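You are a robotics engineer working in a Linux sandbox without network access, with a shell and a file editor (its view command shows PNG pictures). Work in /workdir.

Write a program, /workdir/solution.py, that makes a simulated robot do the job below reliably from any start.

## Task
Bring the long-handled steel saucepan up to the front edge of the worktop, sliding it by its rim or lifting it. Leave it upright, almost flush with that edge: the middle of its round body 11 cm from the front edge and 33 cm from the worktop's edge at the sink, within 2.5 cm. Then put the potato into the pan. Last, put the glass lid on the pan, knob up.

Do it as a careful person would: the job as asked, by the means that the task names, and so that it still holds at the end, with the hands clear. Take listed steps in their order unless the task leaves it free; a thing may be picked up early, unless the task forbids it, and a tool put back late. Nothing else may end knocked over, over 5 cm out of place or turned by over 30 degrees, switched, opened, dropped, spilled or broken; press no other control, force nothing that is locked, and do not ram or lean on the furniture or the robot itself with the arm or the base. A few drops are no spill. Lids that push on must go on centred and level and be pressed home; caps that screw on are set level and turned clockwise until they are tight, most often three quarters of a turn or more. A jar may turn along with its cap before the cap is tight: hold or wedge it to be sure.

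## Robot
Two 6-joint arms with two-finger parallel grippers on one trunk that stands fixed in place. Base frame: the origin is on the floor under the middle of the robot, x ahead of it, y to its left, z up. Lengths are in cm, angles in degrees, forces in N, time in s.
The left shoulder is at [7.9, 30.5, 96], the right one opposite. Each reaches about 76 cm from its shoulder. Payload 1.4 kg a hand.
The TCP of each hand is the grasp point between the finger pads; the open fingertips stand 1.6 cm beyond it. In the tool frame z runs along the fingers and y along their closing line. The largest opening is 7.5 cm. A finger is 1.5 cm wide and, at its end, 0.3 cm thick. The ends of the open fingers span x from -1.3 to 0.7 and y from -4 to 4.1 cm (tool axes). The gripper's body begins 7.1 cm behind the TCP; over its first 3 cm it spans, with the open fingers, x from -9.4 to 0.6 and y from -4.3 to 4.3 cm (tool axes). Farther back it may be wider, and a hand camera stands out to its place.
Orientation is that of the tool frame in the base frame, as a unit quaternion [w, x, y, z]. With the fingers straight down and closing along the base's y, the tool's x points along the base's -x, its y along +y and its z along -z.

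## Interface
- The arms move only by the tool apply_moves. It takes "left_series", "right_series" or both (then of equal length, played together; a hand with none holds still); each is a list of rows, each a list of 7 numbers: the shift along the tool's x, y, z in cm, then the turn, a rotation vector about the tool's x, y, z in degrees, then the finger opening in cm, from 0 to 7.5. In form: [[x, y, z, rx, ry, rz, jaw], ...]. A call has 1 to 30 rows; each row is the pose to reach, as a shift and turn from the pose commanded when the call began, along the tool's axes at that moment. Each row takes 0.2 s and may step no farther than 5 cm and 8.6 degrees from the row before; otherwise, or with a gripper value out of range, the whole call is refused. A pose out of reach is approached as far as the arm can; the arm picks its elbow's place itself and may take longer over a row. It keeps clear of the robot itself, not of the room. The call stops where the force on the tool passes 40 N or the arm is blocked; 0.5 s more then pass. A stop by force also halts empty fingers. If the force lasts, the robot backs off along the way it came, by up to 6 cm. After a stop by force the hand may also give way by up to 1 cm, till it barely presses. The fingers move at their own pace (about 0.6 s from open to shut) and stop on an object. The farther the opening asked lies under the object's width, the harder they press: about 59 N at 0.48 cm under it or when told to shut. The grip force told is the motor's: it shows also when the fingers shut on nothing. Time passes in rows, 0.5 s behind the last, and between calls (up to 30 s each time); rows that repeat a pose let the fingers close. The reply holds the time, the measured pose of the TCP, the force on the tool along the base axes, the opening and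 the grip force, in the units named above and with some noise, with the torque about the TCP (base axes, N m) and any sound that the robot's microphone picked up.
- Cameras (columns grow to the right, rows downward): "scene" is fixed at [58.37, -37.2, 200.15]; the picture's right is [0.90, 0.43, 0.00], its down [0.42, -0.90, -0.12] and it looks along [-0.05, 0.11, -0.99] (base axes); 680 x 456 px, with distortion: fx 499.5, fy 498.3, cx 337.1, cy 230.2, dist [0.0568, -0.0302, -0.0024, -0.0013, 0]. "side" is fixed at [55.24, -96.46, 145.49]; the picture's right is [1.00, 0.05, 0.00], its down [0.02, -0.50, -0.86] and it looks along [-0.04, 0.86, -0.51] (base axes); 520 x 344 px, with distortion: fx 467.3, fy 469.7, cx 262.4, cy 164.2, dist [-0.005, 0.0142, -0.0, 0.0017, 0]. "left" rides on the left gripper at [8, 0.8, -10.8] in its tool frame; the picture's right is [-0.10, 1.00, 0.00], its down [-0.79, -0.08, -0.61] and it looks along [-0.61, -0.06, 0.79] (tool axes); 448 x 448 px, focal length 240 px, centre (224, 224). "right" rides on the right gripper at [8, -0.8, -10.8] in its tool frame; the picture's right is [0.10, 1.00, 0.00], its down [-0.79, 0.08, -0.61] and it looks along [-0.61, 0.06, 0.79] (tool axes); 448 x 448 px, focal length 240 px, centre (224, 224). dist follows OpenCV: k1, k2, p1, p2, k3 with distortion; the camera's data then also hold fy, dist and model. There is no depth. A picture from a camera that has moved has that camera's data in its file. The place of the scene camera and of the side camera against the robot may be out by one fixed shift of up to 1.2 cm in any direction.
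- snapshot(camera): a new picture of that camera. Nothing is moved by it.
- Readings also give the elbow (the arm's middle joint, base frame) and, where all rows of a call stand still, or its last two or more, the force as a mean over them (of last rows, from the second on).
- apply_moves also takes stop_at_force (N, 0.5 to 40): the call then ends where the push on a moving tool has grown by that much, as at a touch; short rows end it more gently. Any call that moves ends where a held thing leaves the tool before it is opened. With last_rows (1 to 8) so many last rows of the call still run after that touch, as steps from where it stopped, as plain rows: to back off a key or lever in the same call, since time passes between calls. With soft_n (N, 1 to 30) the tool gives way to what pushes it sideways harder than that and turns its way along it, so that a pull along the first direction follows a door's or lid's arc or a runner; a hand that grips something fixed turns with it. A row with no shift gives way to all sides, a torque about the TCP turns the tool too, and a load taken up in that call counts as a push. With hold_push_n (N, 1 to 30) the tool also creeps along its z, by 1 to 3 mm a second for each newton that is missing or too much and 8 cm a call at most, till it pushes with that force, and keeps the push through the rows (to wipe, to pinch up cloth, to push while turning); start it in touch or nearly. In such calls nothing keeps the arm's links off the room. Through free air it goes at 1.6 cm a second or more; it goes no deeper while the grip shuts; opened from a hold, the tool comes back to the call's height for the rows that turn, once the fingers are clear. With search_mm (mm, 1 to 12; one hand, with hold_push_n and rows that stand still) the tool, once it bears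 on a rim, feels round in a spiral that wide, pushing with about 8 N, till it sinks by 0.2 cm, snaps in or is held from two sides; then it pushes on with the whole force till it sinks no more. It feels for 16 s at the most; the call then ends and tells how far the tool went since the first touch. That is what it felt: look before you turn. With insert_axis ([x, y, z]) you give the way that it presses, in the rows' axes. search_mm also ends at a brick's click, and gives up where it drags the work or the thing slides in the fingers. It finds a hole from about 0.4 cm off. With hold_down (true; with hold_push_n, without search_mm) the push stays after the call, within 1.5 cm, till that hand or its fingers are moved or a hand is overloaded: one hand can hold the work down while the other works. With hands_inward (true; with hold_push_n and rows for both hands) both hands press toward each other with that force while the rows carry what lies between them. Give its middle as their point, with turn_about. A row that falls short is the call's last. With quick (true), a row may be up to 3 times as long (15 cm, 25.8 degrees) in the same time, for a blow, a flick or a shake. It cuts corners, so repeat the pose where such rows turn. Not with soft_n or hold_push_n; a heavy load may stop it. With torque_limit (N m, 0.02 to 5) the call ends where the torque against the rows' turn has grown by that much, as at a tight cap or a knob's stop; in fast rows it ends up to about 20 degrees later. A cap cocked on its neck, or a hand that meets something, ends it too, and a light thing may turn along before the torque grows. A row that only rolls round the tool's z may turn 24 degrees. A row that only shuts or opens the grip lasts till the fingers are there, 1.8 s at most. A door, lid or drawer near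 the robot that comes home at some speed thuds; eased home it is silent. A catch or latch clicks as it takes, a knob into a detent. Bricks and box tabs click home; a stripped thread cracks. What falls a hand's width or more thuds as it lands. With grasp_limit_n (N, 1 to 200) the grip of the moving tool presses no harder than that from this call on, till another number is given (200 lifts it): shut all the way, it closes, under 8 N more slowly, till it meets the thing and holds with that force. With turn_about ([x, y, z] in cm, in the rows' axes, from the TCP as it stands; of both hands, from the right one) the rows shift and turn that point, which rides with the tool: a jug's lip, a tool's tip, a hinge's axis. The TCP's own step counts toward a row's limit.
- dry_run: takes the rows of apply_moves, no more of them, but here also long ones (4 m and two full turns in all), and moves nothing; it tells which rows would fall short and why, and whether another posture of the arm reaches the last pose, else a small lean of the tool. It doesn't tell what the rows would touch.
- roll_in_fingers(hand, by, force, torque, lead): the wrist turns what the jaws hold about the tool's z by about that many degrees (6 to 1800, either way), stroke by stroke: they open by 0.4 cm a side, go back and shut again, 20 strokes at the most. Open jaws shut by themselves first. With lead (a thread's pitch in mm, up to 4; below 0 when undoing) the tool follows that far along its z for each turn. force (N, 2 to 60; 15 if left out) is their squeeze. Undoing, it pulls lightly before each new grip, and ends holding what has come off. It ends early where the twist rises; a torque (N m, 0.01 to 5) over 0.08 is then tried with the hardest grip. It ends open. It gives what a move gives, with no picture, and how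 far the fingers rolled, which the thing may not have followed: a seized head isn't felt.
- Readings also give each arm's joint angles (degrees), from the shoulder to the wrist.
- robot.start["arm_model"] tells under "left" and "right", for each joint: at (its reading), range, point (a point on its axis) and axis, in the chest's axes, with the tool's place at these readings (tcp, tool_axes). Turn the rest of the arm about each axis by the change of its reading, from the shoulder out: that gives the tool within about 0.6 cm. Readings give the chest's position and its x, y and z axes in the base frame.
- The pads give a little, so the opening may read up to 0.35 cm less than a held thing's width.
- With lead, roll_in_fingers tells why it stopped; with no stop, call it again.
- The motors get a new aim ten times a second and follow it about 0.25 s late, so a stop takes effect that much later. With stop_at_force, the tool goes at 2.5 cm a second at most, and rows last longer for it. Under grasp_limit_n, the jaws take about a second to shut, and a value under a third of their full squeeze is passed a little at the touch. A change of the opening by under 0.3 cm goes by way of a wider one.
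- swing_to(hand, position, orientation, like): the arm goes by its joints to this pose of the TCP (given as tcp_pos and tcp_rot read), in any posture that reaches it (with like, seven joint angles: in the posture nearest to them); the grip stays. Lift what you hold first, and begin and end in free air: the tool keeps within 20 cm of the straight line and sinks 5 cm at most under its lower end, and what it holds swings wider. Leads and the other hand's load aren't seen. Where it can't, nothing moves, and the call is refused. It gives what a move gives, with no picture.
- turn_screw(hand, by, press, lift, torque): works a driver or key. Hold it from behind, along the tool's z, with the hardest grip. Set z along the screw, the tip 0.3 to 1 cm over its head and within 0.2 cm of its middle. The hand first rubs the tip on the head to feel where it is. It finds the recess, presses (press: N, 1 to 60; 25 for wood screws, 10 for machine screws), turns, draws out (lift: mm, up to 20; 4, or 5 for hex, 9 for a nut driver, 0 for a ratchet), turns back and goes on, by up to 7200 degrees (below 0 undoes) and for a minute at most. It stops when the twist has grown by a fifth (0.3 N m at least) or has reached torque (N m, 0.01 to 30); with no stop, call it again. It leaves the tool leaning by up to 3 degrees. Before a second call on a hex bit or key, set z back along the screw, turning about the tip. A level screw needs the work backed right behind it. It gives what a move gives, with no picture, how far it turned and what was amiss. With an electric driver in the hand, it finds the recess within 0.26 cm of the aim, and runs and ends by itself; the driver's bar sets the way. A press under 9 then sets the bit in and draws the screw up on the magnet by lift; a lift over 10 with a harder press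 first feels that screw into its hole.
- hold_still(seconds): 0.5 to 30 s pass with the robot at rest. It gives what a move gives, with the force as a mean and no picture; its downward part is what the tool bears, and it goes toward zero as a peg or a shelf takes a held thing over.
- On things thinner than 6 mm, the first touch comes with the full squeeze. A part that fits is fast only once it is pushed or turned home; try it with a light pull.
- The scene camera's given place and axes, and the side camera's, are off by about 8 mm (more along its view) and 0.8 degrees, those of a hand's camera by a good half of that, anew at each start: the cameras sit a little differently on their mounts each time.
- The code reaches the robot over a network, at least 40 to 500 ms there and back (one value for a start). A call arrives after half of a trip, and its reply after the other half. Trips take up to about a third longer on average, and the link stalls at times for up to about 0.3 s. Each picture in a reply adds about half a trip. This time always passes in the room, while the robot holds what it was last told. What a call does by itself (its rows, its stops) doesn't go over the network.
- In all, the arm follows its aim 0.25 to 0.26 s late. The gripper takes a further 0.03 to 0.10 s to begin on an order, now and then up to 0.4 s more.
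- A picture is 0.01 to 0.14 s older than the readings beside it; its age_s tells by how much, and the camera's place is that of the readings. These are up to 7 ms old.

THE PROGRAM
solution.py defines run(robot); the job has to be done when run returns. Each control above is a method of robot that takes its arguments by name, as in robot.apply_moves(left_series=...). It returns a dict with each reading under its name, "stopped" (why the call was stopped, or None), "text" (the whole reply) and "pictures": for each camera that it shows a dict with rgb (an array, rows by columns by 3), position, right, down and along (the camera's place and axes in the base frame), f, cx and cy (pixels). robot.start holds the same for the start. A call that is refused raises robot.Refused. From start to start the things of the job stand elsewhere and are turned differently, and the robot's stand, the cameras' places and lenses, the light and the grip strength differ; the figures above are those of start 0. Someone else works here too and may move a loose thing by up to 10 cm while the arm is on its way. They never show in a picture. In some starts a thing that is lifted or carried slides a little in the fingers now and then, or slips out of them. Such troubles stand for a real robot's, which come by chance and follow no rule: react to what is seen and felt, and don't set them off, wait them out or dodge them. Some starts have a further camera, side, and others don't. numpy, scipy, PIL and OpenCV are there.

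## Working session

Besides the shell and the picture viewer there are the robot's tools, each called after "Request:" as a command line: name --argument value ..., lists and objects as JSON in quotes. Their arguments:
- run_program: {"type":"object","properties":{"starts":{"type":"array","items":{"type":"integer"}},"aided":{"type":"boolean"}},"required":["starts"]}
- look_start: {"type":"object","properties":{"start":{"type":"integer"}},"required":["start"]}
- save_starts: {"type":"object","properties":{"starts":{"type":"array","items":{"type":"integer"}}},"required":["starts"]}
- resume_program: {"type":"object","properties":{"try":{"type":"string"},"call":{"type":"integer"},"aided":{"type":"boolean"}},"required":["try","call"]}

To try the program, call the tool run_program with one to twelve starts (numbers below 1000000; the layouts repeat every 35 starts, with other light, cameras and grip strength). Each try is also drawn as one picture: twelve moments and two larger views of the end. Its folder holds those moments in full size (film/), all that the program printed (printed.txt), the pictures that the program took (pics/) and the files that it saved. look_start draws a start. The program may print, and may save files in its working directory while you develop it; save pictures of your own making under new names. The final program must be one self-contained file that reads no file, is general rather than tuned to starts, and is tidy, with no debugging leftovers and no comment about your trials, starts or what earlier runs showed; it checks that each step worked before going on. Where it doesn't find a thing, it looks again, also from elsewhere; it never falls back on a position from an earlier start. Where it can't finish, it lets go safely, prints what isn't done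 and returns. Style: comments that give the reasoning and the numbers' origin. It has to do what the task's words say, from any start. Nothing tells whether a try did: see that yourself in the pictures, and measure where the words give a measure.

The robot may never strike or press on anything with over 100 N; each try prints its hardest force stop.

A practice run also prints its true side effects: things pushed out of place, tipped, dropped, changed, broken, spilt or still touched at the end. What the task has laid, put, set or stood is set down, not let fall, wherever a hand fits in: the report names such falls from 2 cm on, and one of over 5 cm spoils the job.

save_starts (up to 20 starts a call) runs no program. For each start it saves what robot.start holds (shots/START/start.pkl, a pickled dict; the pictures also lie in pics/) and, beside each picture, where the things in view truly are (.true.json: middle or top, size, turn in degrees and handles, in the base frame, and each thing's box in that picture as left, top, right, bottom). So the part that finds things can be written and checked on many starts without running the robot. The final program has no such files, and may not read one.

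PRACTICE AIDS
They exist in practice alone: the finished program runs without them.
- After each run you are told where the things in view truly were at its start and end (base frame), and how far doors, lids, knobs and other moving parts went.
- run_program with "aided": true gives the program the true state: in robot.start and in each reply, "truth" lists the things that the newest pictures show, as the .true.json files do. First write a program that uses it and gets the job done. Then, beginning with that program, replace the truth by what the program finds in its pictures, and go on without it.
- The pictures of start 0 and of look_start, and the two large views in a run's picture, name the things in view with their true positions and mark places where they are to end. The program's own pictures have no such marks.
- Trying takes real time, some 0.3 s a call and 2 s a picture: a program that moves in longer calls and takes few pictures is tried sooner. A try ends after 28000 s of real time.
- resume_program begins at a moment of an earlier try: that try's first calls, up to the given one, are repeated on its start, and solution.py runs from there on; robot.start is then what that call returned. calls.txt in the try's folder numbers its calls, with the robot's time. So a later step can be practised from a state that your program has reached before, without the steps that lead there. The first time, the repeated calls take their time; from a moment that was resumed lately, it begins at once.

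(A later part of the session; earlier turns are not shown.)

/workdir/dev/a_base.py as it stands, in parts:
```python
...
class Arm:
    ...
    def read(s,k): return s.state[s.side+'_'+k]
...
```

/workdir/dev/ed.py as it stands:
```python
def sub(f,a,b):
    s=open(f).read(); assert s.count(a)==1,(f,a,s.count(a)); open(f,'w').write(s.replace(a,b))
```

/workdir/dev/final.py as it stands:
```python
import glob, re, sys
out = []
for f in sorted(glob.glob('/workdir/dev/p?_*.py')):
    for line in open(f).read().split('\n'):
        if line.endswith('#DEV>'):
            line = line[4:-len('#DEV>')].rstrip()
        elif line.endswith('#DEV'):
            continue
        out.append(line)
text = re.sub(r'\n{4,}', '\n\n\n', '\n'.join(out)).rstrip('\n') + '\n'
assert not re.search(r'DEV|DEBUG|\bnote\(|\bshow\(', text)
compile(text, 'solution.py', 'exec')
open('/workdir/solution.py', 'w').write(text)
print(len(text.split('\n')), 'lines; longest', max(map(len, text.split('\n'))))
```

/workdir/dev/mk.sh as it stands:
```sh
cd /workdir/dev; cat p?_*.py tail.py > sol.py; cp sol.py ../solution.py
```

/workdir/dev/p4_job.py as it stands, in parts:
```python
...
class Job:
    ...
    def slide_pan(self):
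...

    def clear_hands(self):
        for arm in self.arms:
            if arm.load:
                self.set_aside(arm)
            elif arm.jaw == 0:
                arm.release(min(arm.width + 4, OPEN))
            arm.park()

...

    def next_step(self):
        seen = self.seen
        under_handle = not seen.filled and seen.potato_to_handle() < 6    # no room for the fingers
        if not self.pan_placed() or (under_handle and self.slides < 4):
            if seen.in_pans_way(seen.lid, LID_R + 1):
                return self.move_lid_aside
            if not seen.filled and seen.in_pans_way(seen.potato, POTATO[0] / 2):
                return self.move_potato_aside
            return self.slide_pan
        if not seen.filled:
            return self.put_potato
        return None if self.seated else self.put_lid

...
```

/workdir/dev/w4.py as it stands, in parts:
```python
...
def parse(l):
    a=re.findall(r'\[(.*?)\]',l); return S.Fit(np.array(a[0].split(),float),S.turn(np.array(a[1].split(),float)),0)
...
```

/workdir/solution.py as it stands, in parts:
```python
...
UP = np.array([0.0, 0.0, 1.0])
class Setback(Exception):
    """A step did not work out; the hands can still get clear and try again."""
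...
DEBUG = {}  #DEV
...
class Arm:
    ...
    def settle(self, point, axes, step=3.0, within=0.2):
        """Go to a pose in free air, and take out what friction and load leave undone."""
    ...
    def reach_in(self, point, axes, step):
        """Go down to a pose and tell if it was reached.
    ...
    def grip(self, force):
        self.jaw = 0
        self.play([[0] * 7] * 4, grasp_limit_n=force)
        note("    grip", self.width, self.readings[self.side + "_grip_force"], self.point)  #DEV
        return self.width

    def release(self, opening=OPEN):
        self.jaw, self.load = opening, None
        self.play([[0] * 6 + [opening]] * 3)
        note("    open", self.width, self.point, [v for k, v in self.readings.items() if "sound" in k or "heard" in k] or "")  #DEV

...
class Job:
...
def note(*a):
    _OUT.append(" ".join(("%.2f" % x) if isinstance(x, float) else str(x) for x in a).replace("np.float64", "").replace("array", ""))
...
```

```bash
cd /workdir/runs; awk '/^  held/{n=1} n' 023_start444/notes.txt | grep -v "scores\|view (" | cut -c1-135
```

```text
  held [ 0.11  0.01 -0.12] 2.08
  locate pan_outline [ 39.07 -15.15  98.74] [-0.78  1.81 -0.01] [0.37 0.38 0.39 0.39 0.38 0.38 0.37] guess [ 38.79 -15.49  99.03]
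  confirm pan [ 39.35 -15.03  98.95] shift [1.45 0.36 0.  ]
  rel [-5.53 -2.7   6.44] level [-1.08  2.2   0.  ] seat [ 39.5  -14.97 103.35]
    r to [ 34.36 -17.1  107.61] err [ 0.14 -0.09 -0.44] [0.   0.11 0.1 ] lag [0.51 0.84 0.95] F [-2.7, -2.0, -4.0] w 3.94  
    r to [ 34.36 -17.1  107.61] err [0.   0.13 0.1 ] [ 0.13 -0.09  0.22] lag [0.5  0.71 0.85] F [-2.0, -2.4, -6.5] w 3.94  
#66 right t 112.90 pan [ 39.06 -14.7   94.9 ] y-32 t0 pot [ 39.3 -14.7  93.1] y-151 t0 lid [ 34.1 -16.8 105.9] y-112 t0
  locate lid_outline [ 34.09 -17.09 102.56] [-0.71  1.64 -0.01] [0.47 0.48 0.48] guess [ 34.02 -17.07 102.52]
  held [ 0.1   0.   -0.11] 2.14
  locate pan_outline [ 39.02 -15.04  98.81] [-0.91  1.89 -0.  ] [0.42 0.42 0.41] guess [ 39.07 -15.15  98.77]
  confirm pan [ 39.31 -14.9   99.  ] shift [1.41 0.49 0.  ]
  rel [-5.07 -2.12  6.45] level [-0.2   0.25  0.  ] seat [ 39.44 -14.85 103.41]
    r to [ 39.44 -14.85 105.41] err [-0.42 -0.09 -0.22] [-0.17  0.64 -0.16] lag [0.92 0.8  1.07] F [-4.8, -1.1, -7.3] w 3.93  
    r to [ 39.44 -14.85 105.41] err [0.12 0.13 0.04] [ 0.08 -0.05 -0.13] lag [0.8  0.67 1.03] F [-1.1, 0.5, -4.2] w 3.93  
#69 right t 117.00 pan [ 39.06 -14.7   94.9 ] y-32 t0 pot [ 39.3 -14.7  93.1] y-151 t0 lid [ 38.9 -14.6 103.6] y-112 t2
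  locate lid_outline [ 39.04 -14.98 100.25] [ 0.52 -0.23  0.02] [0.4  0.43 0.45] guess [ 39.2  -14.83 100.26]
  held [ 0.53 -0.07 -0.31] 4.52
  close 0.02 0.24
    r to [ 34.31 -17.   107.68] err [0.63 0.1  0.21] [ 0.29 -0.71 -0.01] lag [0.17 0.58 0.82] F [3.8, 0.9, 0.0] w 3.93  
    r to [ 34.31 -17.   107.68] err [ 0.02 -0.12 -0.  ] [-0.08  0.03 -0.04] lag [0.15 0.7  0.82] F [6.3, 1.3, 2.9] w 3.93  
#72 right t 120.80 pan [ 39.06 -14.7   94.9 ] y-32 t0 pot [ 39.3 -14.7  93.1] y-151 t0 lid [ 33.7 -17.1 105.8] y-112 t2
  locate lid_outline [ 33.77 -17.3  102.52] [ 0.44 -0.16  0.01] [0.39 0.42 0.2 ] guess [ 33.96 -17.24 102.49]
  held [ 0.51  0.01 -0.34] 4.56
  locate pan_outline [ 38.97 -15.02  98.8 ] [-0.87  1.61 -0.  ] [0.4 0.4 0.4] guess [ 39.02 -15.04  98.8 ]
  confirm pan [ 39.22 -14.89  98.97] shift [1.32 0.5  0.  ]
  rel [-5.4  -2.4   6.43] level [-1.3   1.77  0.01] seat [ 39.8  -14.66 103.38]
    r to [ 34.75 -16.75 107.87] err [-0.34 -0.11 -0.04] [ 0.08 -0.2   0.23] lag [0.49 0.81 0.86] F [-4.6, -2.9, -9.7] w 3.93  
#74 right t 124.10 pan [ 39.06 -14.7   94.9 ] y-32 t0 pot [ 39.3 -14.7  93.1] y-151 t0 lid [ 33.7 -16.8 106. ] y-112 t1
  locate lid_outline [ 33.73 -17.14 102.72] [-0.84  1.38 -0.01] [0.39 0.2  0.2 ] guess [ 33.9  -17.1  102.66]
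  held [ 0.48  0.02 -0.36] 4.57
  locate pan_outline [ 38.97 -15.05  98.83] [-0.91  1.31 -0.  ] [0.4 0.4 0.4] guess [ 38.97 -15.02  98.81]
  confirm pan [ 39.17 -14.91  98.97] shift [1.27 0.48 0.  ]
  rel [-5.33 -2.15  6.63] level [-0.07 -0.07  0.  ] seat [ 39.73 -14.7  103.35]
    r to [ 39.73 -14.7  105.15] err [-0.28  0.15 -0.15] [-0.29  0.73 -0.07] lag [0.77 0.66 1.01] F [-5.8, -2.1, -8.3] w 3.93  
    r to [ 39.73 -14.7  105.15] err [0.07 0.09 0.06] [-0.08  0.26 -0.02] lag [0.71 0.57 0.95] F [0.8, 0.8, -1.5] w 3.93  
    r to [ 39.73 -14.7  103.95] err [ 0.28  0.08 -0.14] [-0.21  0.38 -0.06] lag [0.43 0.48 1.09] F [4.6, 3.5, 0.5] w 3.93  
    r to [ 39.73 -14.7  103.25] err [0.07 0.   0.32] [ 0.22 -0.64  0.01] lag [0.37 0.48 0.77] F [2.8, 2.1, 1.1] w 3.93  
    r to [ 39.73 -14.7  103.05] err [ 0.06 -0.04  0.56] [ 0.47 -1.19 -0.08] lag [0.31 0.52 0.2 ] F [-0.9, 0.5, 0.6] w 3.93  
#80 right t 132.30 pan [ 39.06 -14.7   94.9 ] y-32 t0 pot [ 39.3 -14.7  93.1] y-151 t0 lid [ 39.1 -14.6 101.8] y-111 t2
    open 7.52 [ 39.58 -14.73 103.51] 
    r to [ 34.41 -16.86 107.83] err [0.8  0.12 0.01] [ 0.76 -1.66 -0.24] lag [-0.28  0.39  0.29] F [0.7, -0.7, -2.9] w 7.52  
    r to [ 34.41 -16.86 107.83] err [-0.03 -0.01  0.19] [ 0.29 -0.31  0.06] lag [-0.25  0.4   0.1 ] F [-1.6, -1.6, -3.9] w 7.52  
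#84 right t 137.50 pan [ 39.06 -14.7   94.9 ] y-32 t0 pot [ 39.3 -14.7  93.1] y-151 t0 lid [ 39.  -14.7 101.5] y-112 t0
  locate lid_outline [ 38.84 -15.14  98.  ] [-0.77  1.94  0.01] [0.5 0.5 0.5] guess [ 38.95 -15.07  98.08]
SEATED ((0.6483464644530937), ([-0.1 , -0.07, -0.09]))
    r to [ 23.21 -54.58 109.  ] err [-0.38  0.48  0.03] [ 0.42 -0.17  0.49] lag [ 0.13 -0.09  0.07] F [-0.5, 4.6, -4.9] w 7.52  
#86 scene t 142.40 pan [ 39.06 -14.7   94.9 ] y-32 t0 pot [ 39.3 -14.7  93.1] y-151 t0 lid [ 39.  -14.7 101.5] y-112 t0
  on pan 0.35
SURVEY [ 37.88 -15.97  90.  ] [ 37.9  -15.35  99.4 ] -30 [ 37.4  -15.38  92.65] 0 [ 37.9  -15.35  98.65] pan off [0.03 0.61 9.4 ]
```

```bash
cd /workdir/dev; cat > inject.py <<'EOF'

# ---- fault injection (development only); the fault is chosen by the layout's lid position
_FAULTS = {}
_aim, _seat, _survey = Job.aim_lid, Job.check_seat, Job.survey
def survey(self):
    _survey(self)
    if "fault" not in DEBUG:
        T = [e for e in _LOG if "T" in e][0]["T"]["potato"]["centre"]
        DEBUG["fault"] = _FAULTS.get((round(T[0]), round(T[1]))); note("FAULT", DEBUG["fault"])
def aim_lid(self, arm, aim, close=False):
    aim = _aim(self, arm, aim, close); f = DEBUG["fault"]
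    if f and f[0] == "off" and close and aim:
        DEBUG["fault"] = None
        arm.settle(aim.seat + f[1] + 1.8 * UP, aim.axes); arm.settle(aim.seat + f[1] + 1.0 * UP, aim.axes); arm.release(); self.check_seat(arm, aim); raise Setback("injected fault passed the check")
    if f and f[0] == "drop":
        DEBUG["fault"] = None; arm.release(); raise Setback("injected drop")
    return aim
def check_seat(self, arm, aim):
    _seat(self, arm, aim); f = DEBUG["fault"]
    if f and f[0] == "goal":
        DEBUG["fault"] = None; self.corner = (self.corner[0] + f[1], self.corner[1])
Job.aim_lid, Job.check_seat, Job.survey = aim_lid, check_seat, survey
EOF
sh mk.sh; cat inject.py >> ../solution.py; cat >> ../solution.py <<'EOF'
_FAULTS.update({(50,-34):("off",np.array([1.0,1.0,0])), (45,-40):("goal",np.array([4.0,-4.0,0])), (42,-30):("drop",), (46,-42):("off",np.array([-2.5,2.0,0]))})
EOF
```

```text
(no output)
```

Request:
run_program --starts '[456,461,464,465]' --aided true

```text
start 456: the program ran to its end; ended at 191 s after 122 calls; force stops 0; side effects: none; picture: runs/024_start456/film.png
truly, at the start (base frame, cm): saucepan middle [65.5, -24.2, 94.9], turned -90.0 degrees; long worktop top [47.0, 32.0, 90.0], turned -90.0 degrees; potato middle [49.9, -34.0, 92.6], turned 178.0 degrees; saucepan lid middle [50.0, 13.0, 92.9], turned -90.0 degrees; dishwasher start button middle [35.4, -33.5, 79.1], slid to -0.0 (shut 0.0, open 0.2); cutlery drawer middle [53.2, 50.5, 72.7], slid to 0.0 (shut 0.0, open 46.0); bottle brush middle [63.5, 20.0, 93.2], turned -92.0 degrees
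truly, at the end (base frame, cm): saucepan middle [51.4, -13.9, 94.9], turned -29.0 degrees; long worktop top [47.0, 32.0, 90.0], turned -90.0 degrees; potato middle [44.3, -10.0, 93.1], turned -147.0 degrees; saucepan lid middle [44.0, -9.8, 101.5], turned -120.0 degrees
truly, parts that move: dishwasher start button slides from 0 (shut) to 2 (open) mm: -0 at the start, -0 to -0 on the way, -0 at the end; cutlery drawer slides from 0 (shut) to 460 (open) mm: 0 at the start, 0 to 0 on the way, 0 at the end; dishwasher program dial turns from 0 (shut) to 240 (open) degrees: 0 at the start, 0 to 0 on the way, 0 at the end
Looking again: the lid does not lie level in the rim
Done: the pan stands at the front edge, with the potato in it and the lid on.

start 461: the program ran to its end; ended at 262 s after 170 calls; force stops 0; side effects: none; picture: runs/024_start461/film.png
truly, at the start (base frame, cm): saucepan middle [70.1, -25.8, 94.9], turned -90.0 degrees; long worktop top [47.0, 27.0, 90.0], turned -90.0 degrees; potato middle [45.1, -39.8, 92.6], turned 168.0 degrees; saucepan lid middle [50.0, 8.0, 92.9], turned -90.0 degrees; dishwasher start button middle [35.4, -38.6, 79.1], slid to -0.0 (shut 0.0, open 0.2); dishwasher program dial middle [34.5, -10.8, 79.7], turned to 0.0 degrees (shut 0.0, open 240.0); cutlery drawer middle [53.2, 45.5, 72.7], slid to 0.0 (shut 0.0, open 46.0); bottle brush middle [63.5, 15.0, 93.2], turned -92.0 degrees
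truly, at the end (base frame, cm): saucepan middle [53.9, -23.4, 94.9], turned -43.0 degrees; long worktop top [47.0, 27.0, 90.0], turned -90.0 degrees; potato middle [47.6, -17.5, 93.1], turned -154.0 degrees; saucepan lid middle [47.8, -17.6, 101.6], turned -131.0 degrees
truly, parts that move: dishwasher start button slides from 0 (shut) to 2 (open) mm: -0 at the start, -0 to -0 on the way, -0 at the end; dishwasher program dial turns from 0 (shut) to 240 (open) degrees: 0 at the start, 0 to 0 on the way, 0 at the end; cutlery drawer slides from 0 (shut) to 460 (open) mm: 0 at the start, 0 to 0 on the way, 0 at the end; dishwasher power button slides from 0 (shut) to 2 (open) mm: -0 at the start, -0 to -0 on the way, -0 at the end
Looking again: the lid has been moved
Done: the pan stands at the front edge, with the potato in it and the lid on.

start 464: the program ran to its end; ended at 196 s after 109 calls; force stops 0; side effects: none; picture: runs/024_start464/film.png
truly, at the start (base frame, cm): saucepan middle [66.9, -21.3, 94.9], turned -90.0 degrees; long worktop top [47.0, 42.0, 90.0], turned -90.0 degrees; potato middle [42.3, -29.9, 92.6], turned 87.0 degrees; saucepan lid middle [49.7, 27.9, 92.9], turned -90.0 degrees; dishwasher start button middle [35.4, -23.6, 79.1], slid to -0.0 (shut 0.0, open 0.2); bottle brush middle [63.5, 30.0, 93.2], turned -92.0 degrees; cutlery drawer middle [53.2, 60.5, 72.7], slid to 0.0 (shut 0.0, open 46.0); dish brush middle [70.5, 27.0, 92.0], turned -86.0 degrees
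truly, at the end (base frame, cm): saucepan middle [48.2, -6.4, 94.9], turned -59.0 degrees; long worktop top [47.0, 42.0, 90.0], turned -90.0 degrees; potato middle [44.4, 1.0, 93.1], turned 43.0 degrees; saucepan lid middle [43.8, 0.7, 101.6], turned -132.0 degrees
truly, parts that move: dishwasher start button slides from 0 (shut) to 2 (open) mm: -0 at the start, -0 to -0 on the way, -0 at the end; cutlery drawer slides from 0 (shut) to 460 (open) mm: 0 at the start, 0 to 0 on the way, 0 at the end; dishwasher program dial turns from 0 (shut) to 240 (open) degrees: 0 at the start, 0 to 0 on the way, 0 at the end
Looking again: injected drop
Done: the pan stands at the front edge, with the potato in it and the lid on.

start 465: the program ran to its end; ended at 222 s after 125 calls; force stops 0; side effects: none; picture: runs/024_start465/film.png
truly, at the start (base frame, cm): saucepan middle [66.7, -25.5, 94.9], turned -90.0 degrees; long worktop top [42.0, 27.0, 90.0], turned -90.0 degrees; potato middle [46.2, -41.8, 92.6], turned -70.0 degrees; saucepan lid middle [45.0, 8.0, 92.9], turned -90.0 degrees; dishwasher start button middle [30.4, -38.6, 79.1], slid to -0.0 (shut 0.0, open 0.2); bottle brush middle [58.5, 15.0, 93.2], turned -92.0 degrees; cutlery drawer middle [48.2, 45.5, 72.7], slid to 0.0 (shut 0.0, open 46.0); dish brush middle [65.5, 12.0, 92.0], turned -86.0 degrees; dishwasher program dial middle [29.5, -10.8, 79.7], turned to 0.0 degrees (shut 0.0, open 240.0)
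truly, at the end (base frame, cm): saucepan middle [45.5, -20.1, 94.9], turned -34.0 degrees; long worktop top [42.0, 27.0, 90.0], turned -90.0 degrees; potato middle [37.7, -15.7, 93.1], turned 27.0 degrees; saucepan lid middle [38.6, -15.4, 101.5], turned -131.0 degrees
truly, parts that move: dishwasher start button slides from 0 (shut) to 2 (open) mm: -0 at the start, -0 to -0 on the way, -0 at the end; cutlery drawer slides from 0 (shut) to 460 (open) mm: 0 at the start, 0 to 0 on the way, 0 at the end; dishwasher program dial turns from 0 (shut) to 240 (open) degrees: 0 at the start, 0 to 0 on the way, 0 at the end; dishwasher power button slides from 0 (shut) to 2 (open) mm: -0 at the start, -0 to -0 on the way, -0 at the end
Looking again: the lid does not lie level in the rim
Done: the pan stands at the front edge, with the potato in it and the lid on.
```

```bash
cd /workdir/runs; for s in 456 464 465; do echo == $s; awk '/SETBACK/{n=1} n' 024_start$s/notes.txt | grep "^#.*scene\|STEP\|SETB\|grip" | cut -c1-130; done; echo == 461; grep "STEP\|SETB" 024_start461/notes.txt | paste -sd';'
```

```text
== 456
SETBACK the lid does not lie level in the rim
#88 scene t 140.40 pan [44.14 -9.88 94.9 ] y-29 t0 pot [ 44.3 -10.   93.1] y-147 t0 lid [ 44.8  -9.1 101.9] y-114 t6
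STEP put_lid
    grip 3.96 52.50 [ 44.74  -9.04 104.2 ]
#122 scene t 191.00 pan [44.14 -9.88 94.9 ] y-29 t0 pot [ 44.3 -10.   93.1] y-147 t0 lid [ 44.   -9.8 101.5] y-120 t0
== 464
SETBACK injected drop
#73 scene t 138.70 pan [43.93  0.71 94.9 ] y-59 t0 pot [44.4  1.  93.1] y43 t0 lid [ 39.7   4.2 102.2] y-129 t0
STEP put_lid
    grip 3.95 56.10 [ 39.96   4.11 104.48]
#109 scene t 195.00 pan [43.93  0.71 94.9 ] y-59 t0 pot [44.4  1.  93.1] y43 t0 lid [ 43.8   0.7 101.6] y-132 t0
== 465
SETBACK the lid does not lie level in the rim
#83 scene t 148.30 pan [ 38.62 -15.46  94.9 ] y-34 t0 pot [ 37.7 -15.7  93.1] y27 t0 lid [ 36.8 -13.9 102.1] y-107 t13
#84 scene t 148.30 pan [ 38.62 -15.46  94.9 ] y-34 t0 pot [ 37.7 -15.7  93.1] y27 t0 lid [ 36.8 -13.9 102.1] y-107 t13
STEP put_lid
    grip 3.99 59.00 [ 37.33 -13.92 104.32]
#125 scene t 221.40 pan [ 38.62 -15.46  94.9 ] y-34 t0 pot [ 37.7 -15.7  93.1] y27 t0 lid [ 38.6 -15.4 101.5] y-131 t0
== 461
STEP slide_pan;STEP put_potato;STEP put_lid;SETBACK the lid has been moved;STEP put_lid;STEP move_lid_aside;STEP slide_pan;STEP put_lid
```

```bash
cd /workdir/dev; cp p?_*.py bak3/; python3 final.py; cd ..; python3 -B - <<'EOF'
import ast,sys
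src=open('solution.py').read(); t=ast.parse(src)
names=[n.id for n in ast.walk(t) if isinstance(n,ast.Name) and isinstance(n.ctx,ast.Load)]+[n.attr for n in ast.walk(t) if isinstance(n,ast.Attribute) and isinstance(n.ctx,ast.Load)]
for n in ast.walk(t):
    if isinstance(n,(ast.FunctionDef,ast.ClassDef)) and n.name not in names and not n.name.startswith('__'): print('unused def',n.name)
    if isinstance(n,ast.FunctionDef):
        loads={m.id for m in ast.walk(n) if isinstance(m,ast.Name) and isinstance(m.ctx,ast.Load)}
        for m in ast.walk(n):
            v=m.id if isinstance(m,ast.Name) and isinstance(m.ctx,ast.Store) else m.arg if isinstance(m,ast.arg) else None
            if v and v not in loads and not v.startswith('_'): print('unused var',n.name,v)
    if isinstance(n,ast.Attribute) and isinstance(n.ctx,ast.Store) and n.attr not in names: print('unused attr',n.attr)
for n in t.body:
    if isinstance(n,ast.Assign):
        for m in ast.walk(n):
            if isinstance(m,ast.Name) and isinstance(m.ctx,ast.Store) and m.id not in names: print('unused const',m.id)
EOF
grep -n -i "open(\|truth\|pickle\|trial\|tried\| starts\| runs" solution.py; sed -n '/^# -* the job/,$p' solution.py | sed -n '1,190p'
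```

```text
1195 lines; longest 104
unused def run
171:        """About 1 where an edge runs along the tangent within blur pixels, about 0 elsewhere."""
# ---------------------------------------------------------------- the job

class Job:
    def __init__(self, robot):
        self.robot = robot
        self.arms = [Arm(robot, "left"), Arm(robot, "right")]
        self.corner = None          # of the worktop, with its heading, as the scene camera has it
        self.seen = None            # the things, as the scene camera has them
        self.shift = np.zeros(3)    # from there to where the hands find them
        self.leeway = 4.5           # the most that shift is believed to be
        self.slides = 0
        self.brought = set()        # what was carried toward the pan, and so may be in or on it
        self.seated = False         # the lid was seen to lie level in the pan's rim

    @property
    def things(self):
        """The things, where the hands find them."""
        names = "goal", "pan", "potato", "lid"
        return self.seen._replace(**{name: getattr(self.seen, name) + self.shift for name in names})

    def on_worktop(self, places):
        """From distances to the front edge and to the sink, and heights over the worktop."""
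        corner, heading = self.corner
        return corner + places @ turn(UP * heading).T

    def arm_nearest(self, point):
        return min(self.arms, key=lambda arm: apart(arm.base, point))

    # Looking

    def views(self, found):
        """Ever more views: each with the places it can judge, and its shift against the scene's."""
        stretch = grid(np.arange(2, 52, 0.8), np.arange(0, 80, 0.8))    # from the sink to the rack
        for _ in range(2):
            view = View(self.robot.snapshot(camera="scene")["pictures"]["scene"])
            self.corner = self.corner or find_corner(view)
            if self.corner:
                yield view, self.on_worktop(stretch), 0
        if not self.corner:    # no other camera has enough of both edges in view
            raise Setback("the worktop's edges are not to be seen")

        # The hands look round. Their misread tilt spoils what they see beyond 42 cm.
        places = self.on_worktop(stretch) + self.shift
        for reach, arm in itertools.product((27, 42), self.arms):
            for heading in (-35, 0, 35):
                spot = at(arm.base + reach * unit(heading), TOP + 24)
                if apart(places, spot).min() < 20:
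                    arm.travel(spot, tool(heading, 25))
                    view = arm.look()
                    yield view, places[apart(places, view.eye) < 42], self.shift
            arm.park()
        if "pan" in found:    # its wall may have hidden the potato
            pan = found["pan"] + self.shift
            arm = self.arm_nearest(pan)
            arm.travel(at(pan - 6 * unit(arm.toward(pan)), RIM_Z + 6), tool(arm.toward(pan), 10))
            yield arm.look(), around(at(pan, TOP), 5), self.shift

    def survey(self):
        """Find all things afresh. What one view doesn't show is looked for in the next."""
        found = {}
        for view, places, shift in self.views(found):
            pan, lid = find_pan_and_lid(view, places, "lid" in self.brought)
            potato = find_potato(view, places + POTATO[2] / 2 * UP)
            if pan and "pan" not in found:
                found["pan"] = at(levelled(view, pan)[0] - shift, RIM_Z)
                found["handle"] = find_handle(view, pan)
            if lid and "lid" not in found:
                foot = levelled(view, lid)[0] - shift
                found["lid"] = at(foot, TOP)
                if pan and apart(lid.point, pan.point) < PAN_R + 3:
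                    # It lies on the pan. The potato was seen in there; now the knob hides it.
                    found.update(lid=at(foot, RIM_Z - SEAT_DEPTH), potato_heading=0,
                                 potato=at(found["pan"], self.seen.potato[2]))
            if potato and "potato" not in found:
                found.update(potato=potato[0] - shift, potato_heading=potato[1])
            if "potato" not in self.brought and "potato" in found and "pan" in found:
                if apart(found["potato"], found["pan"]) < PAN_R:
                    del found["potato"]    # the steel mirrors the wooden floor
            missing = [name for name in ("pan", "potato", "lid") if name not in found]
            if not missing:
                break
        else:
            raise Setback(f"the {' and the '.join(missing)} can't be found")
        self.seen = Things(self.on_worktop(np.array([FROM_FRONT, FROM_SINK, 0])), **found)
        if not self.seen.covered:
            self.seated = False
            self.brought = {"potato"} if self.seen.filled else set()
        if self.seated:    # the lid then tells the pan's place better than the rim it hides
            self.seen = self.seen._replace(pan=at(self.seen.lid, RIM_Z))
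        self.shift = self.shift / 2    # it may hold a move that a thing made between two looks

    def sight(self, view, name, outline, guess=None, least=IN_VIEW):
        """Find the pan or the lid in a hand's picture: its place, and the hand's error."""
        found = locate(view, outline, guess or Fit(getattr(self.things, name)), 7, least)
        if found is None:
            raise Setback(f"the {name} is not where it was")
        point, error = levelled(view, found)
        self.confirm(name, point)
        return point, error

    def confirm(self, name, point):
        """Take a hand camera's word for a thing's place, as far as the cameras can disagree."""
        shift = at(point - getattr(self.seen, name), 0)
        if max(length(shift), length(shift - self.shift)) > self.leeway:
            self.leeway += 1    # if it keeps happening, the cameras do disagree that much
            raise Setback(f"the {name} has been moved")
        self.shift = shift

    # The pan

    def slide_pan(self):
        plan = plan_slide(self.arms, self.things)
        arm = plan[0] if plan else self.arm_nearest(self.things.pan)
        heading = arm.toward(self.things.pan)
        arm.travel(at(self.things.pan, TRAVEL_Z) - 12 * unit(heading), tool(heading, 35))
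        rim, error = self.sight(arm.look(), "pan", pan_outline)
        things = self.things
        plan = plan_slide([arm], things)
        if not plan:
            self.draw_pan(arm, rim)
            return
        _, point, axes, swing = plan
        point, axes = point + (rim[2] - RIM_Z) * UP, error.T @ axes

        # A last look before going down, from 5 cm over the rim; only part of it is in view.
        arm.jaw = 5.5
        arm.travel(point + at(-4 * axes[:, 2], max(5.5, 7 - (axes @ CAMERA)[2])), axes)
        view = arm.look()
        again = locate(view, pan_outline, expected(view, rim, error), least=HALF_HIDDEN)
        if again is None or apart(levelled(view, again)[0], rim) > 2.5:
            raise Setback("the pan is not where it was")

        # The wall with its flare is 0.5 to 1.1 cm thick; a harder pinch on it tips the pan.
        if not arm.reach_in(point, axes, 1.2) or not 0.15 < arm.grip(30) < 2:
            raise Setback("the fingers missed the pan's rim")
        point, axes = arm.point, arm.axes
        for part in (0.5, 1):
            target, turned, _ = slid(things, point, axes, swing, part)
            arm.move(target, turned, 1.2)
        if apart(arm.point, target) > 0.6:
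            arm.move(target, turned)
        arm.release(4.5)
        self.slides += 1

    def draw_pan(self, arm, rim):
        """Bring a pan that is too far off to pinch a little nearer, by its near rim."""
        point, axes, pull = plan_draw(arm, self.things)
        point = point + (rim[2] - RIM_Z) * UP
        arm.jaw = 4
        arm.travel(point + 3 * UP, axes)
        arm.reach_in(point - 0.3 * UP, axes, 1)    # so that the fingers bear lightly on it
        arm.move(arm.point + pull, axes, 0.7)
        arm.settle(arm.point + 4 * UP, axes, 1, within=1)

    # The potato

    def pick_potato(self, into_pan):
        """Grip it across its width, looking again at each stage of the approach."""
        arm, axes, *_ = plan_potato(self.arms, self.things, into_pan)
        point = self.things.potato
        arm.travel(at(point - 5 * axes[:, 2], RIM_Z + 5), axes)
        for back in (5.5, 2.8, 0):
            view = arm.look()
            found = find_potato(view, around(point, 3 + back / 2))
            if found is None or apart(found[0], point) > 1.5 + back:
                raise Setback("the potato is not where it was")
            point = found[0]
            if back > 5:
                self.confirm("potato", point)
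                _, axes, *put = plan_potato([arm], self.things, into_pan)
            if back:
                arm.settle(point - back * axes[:, 2], axes, 2)
        if not arm.reach_in(point, axes, 0.8) or not 4.8 < arm.grip(40) < 7.3:
            raise Setback("the fingers missed the potato")
        arm.load = Load("potato", POTATO[0] / 2, 3.5, arm.point, arm.axes)
        return arm, *put

    def put_potato(self):
        arm, offset, axes = self.pick_potato(True)
        self.brought.add("potato")
        grip = arm.load
        high = RIM_Z + 6    # it hangs at most 4.5 cm under the TCP
        arm.settle(at(grip.point, high), arm.leaned(at(grip.point, high), grip.axes), 2, within=1)
        over = at(self.things.pan + offset, high) - 3 * unit(arm.toward(self.things.pan))
        arm.settle(over, arm.leaned(over, axes), 2, within=0.5)
        rim, error = self.sight(arm.look(), "pan", pan_outline, least=HALF_HIDDEN)

        # Down to the pan's floor, so that it is set there and doesn't fall.
        turned = axes @ grip.axes.T @ turn(UP * self.seen.potato_heading)
        height = half_height(turned) + grip.point[2] - self.seen.potato[2]
```

```bash
cd /workdir/dev; python3 - <<'EOF'
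from ed import sub
sub('p4_job.py','''    def slide_pan(self):
''','''    def slide_pan(self):
        """Pinch the rim and drag the pan to its place, with the hand keeping its height."""
''')
sub('p4_job.py','''        """Bring a pan that is too far off to pinch a little nearer, by its near rim."""
''','''        """Draw a pan that is too far off to pinch by its near rim; the next look tells how far."""
''')
sub('p4_job.py','''        if not arm.reach_in(point, axes, 0.8) or not 4.8 < arm.grip(40) < 7.3:
''','''
        # The opening must lie between the potato's height and its width, give or take 0.6 cm.
        if not arm.reach_in(point, axes, 0.8) or not 4.8 < arm.grip(40) < 7.3:
''')
sub('p4_job.py','''        self.leeway = 4.5           # the most that shift is believed to be
''','''        self.leeway = 4.5           # the most that shift can be: 3 from the scene, 1.5 from a hand
''')
sub('p4_job.py','''    def next_step(self):
''','''    def next_step(self):
        """The first of the task's steps that the last look shows undone, or making room for it."""
''')
sub('p4_job.py','''    def clear_hands(self):
''','''    def clear_hands(self):
        """Set down what is held, let go, and get out of the scene camera's view."""
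''')
EOF
python3 final.py; cp p?_*.py bak3/; cd ..; python3 -B -c "import solution"; md5sum solution.py; tail -75 solution.py
```

```text
1200 lines; longest 104
18a14d814092ec1cf15a640334152074  solution.py
                          for p in np.linspace(at(arm.point, place[2]), place, 8)))
        z = place[2] + (RIM_Z - TOP + 2.5 if blocked else 2)
        for p, r in ((at(arm.point, max(z, arm.point[2])), arm.axes), (at(place, z), axes)):
            arm.settle(p, arm.leaned(p, r), 1.5, within=0.7)
        for _ in range(2):
            arm.move(place - 0.1 * UP, axes, 1)
        arm.release()
        arm.move(arm.point - 3 * axes[:, 2] + UP, step=1.5)

    def move_lid_aside(self):
        self.set_aside(self.pick_lid(False)[0])

    def move_potato_aside(self):
        self.set_aside(self.pick_potato(False)[0])

    def clear_hands(self):
        """Set down what is held, let go, and get out of the scene camera's view."""
        for arm in self.arms:
            if arm.load:
                self.set_aside(arm)
            elif arm.jaw == 0:
                arm.release(min(arm.width + 4, OPEN))
            arm.park()

    # Deciding

    def pan_placed(self):
        """The task allows 2.5 cm and the look is good to 0.5; ask for less while it comes cheap."""
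        allowed = 1 + 0.2 * self.slides + 0.4 * self.seen.filled + 0.3 * self.seated
        return apart(self.seen.pan, self.seen.goal) < min(allowed, 2)

    def next_step(self):
        """The first of the task's steps that the last look shows undone, or making room for it."""
        seen = self.seen
        under_handle = not seen.filled and seen.potato_to_handle() < 6    # no room for the fingers
        if not self.pan_placed() or (under_handle and self.slides < 4):
            if seen.in_pans_way(seen.lid, LID_R + 1):
                return self.move_lid_aside
            if not seen.filled and seen.in_pans_way(seen.potato, POTATO[0] / 2):
                return self.move_potato_aside
            return self.slide_pan
        if not seen.filled:
            return self.put_potato
        return None if self.seated else self.put_lid

    def give_up(self):
        undone = [text for done, text in (
            (self.seen and self.pan_placed(), "the pan is not at the front edge"),
            (self.seen and self.seen.filled, "the potato is not in the pan"),
            (self.seated, "the lid is not on the pan")) if not done]
        for _ in range(3):
            try:
                self.clear_hands()
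                break
            except (Setback, self.robot.Refused) as trouble:
                print("While letting go:", trouble)
        print("Not done:", "; ".join(undone) or "the last look could not confirm the result")


def run(robot):
    job = Job(robot)
    for rounds_left in range(15, -1, -1):    # three steps, and ample room to mend them
        try:
            job.clear_hands()
            job.survey()
            job.clear_hands()
            step = job.next_step()
            if step is None:
                print("Done: the pan stands at the front edge, with the potato in it and the lid on.")
                return
            if rounds_left:
                step()
        except (Setback, robot.Refused) as trouble:
            print("Looking again:", trouble)
    job.give_up()
```

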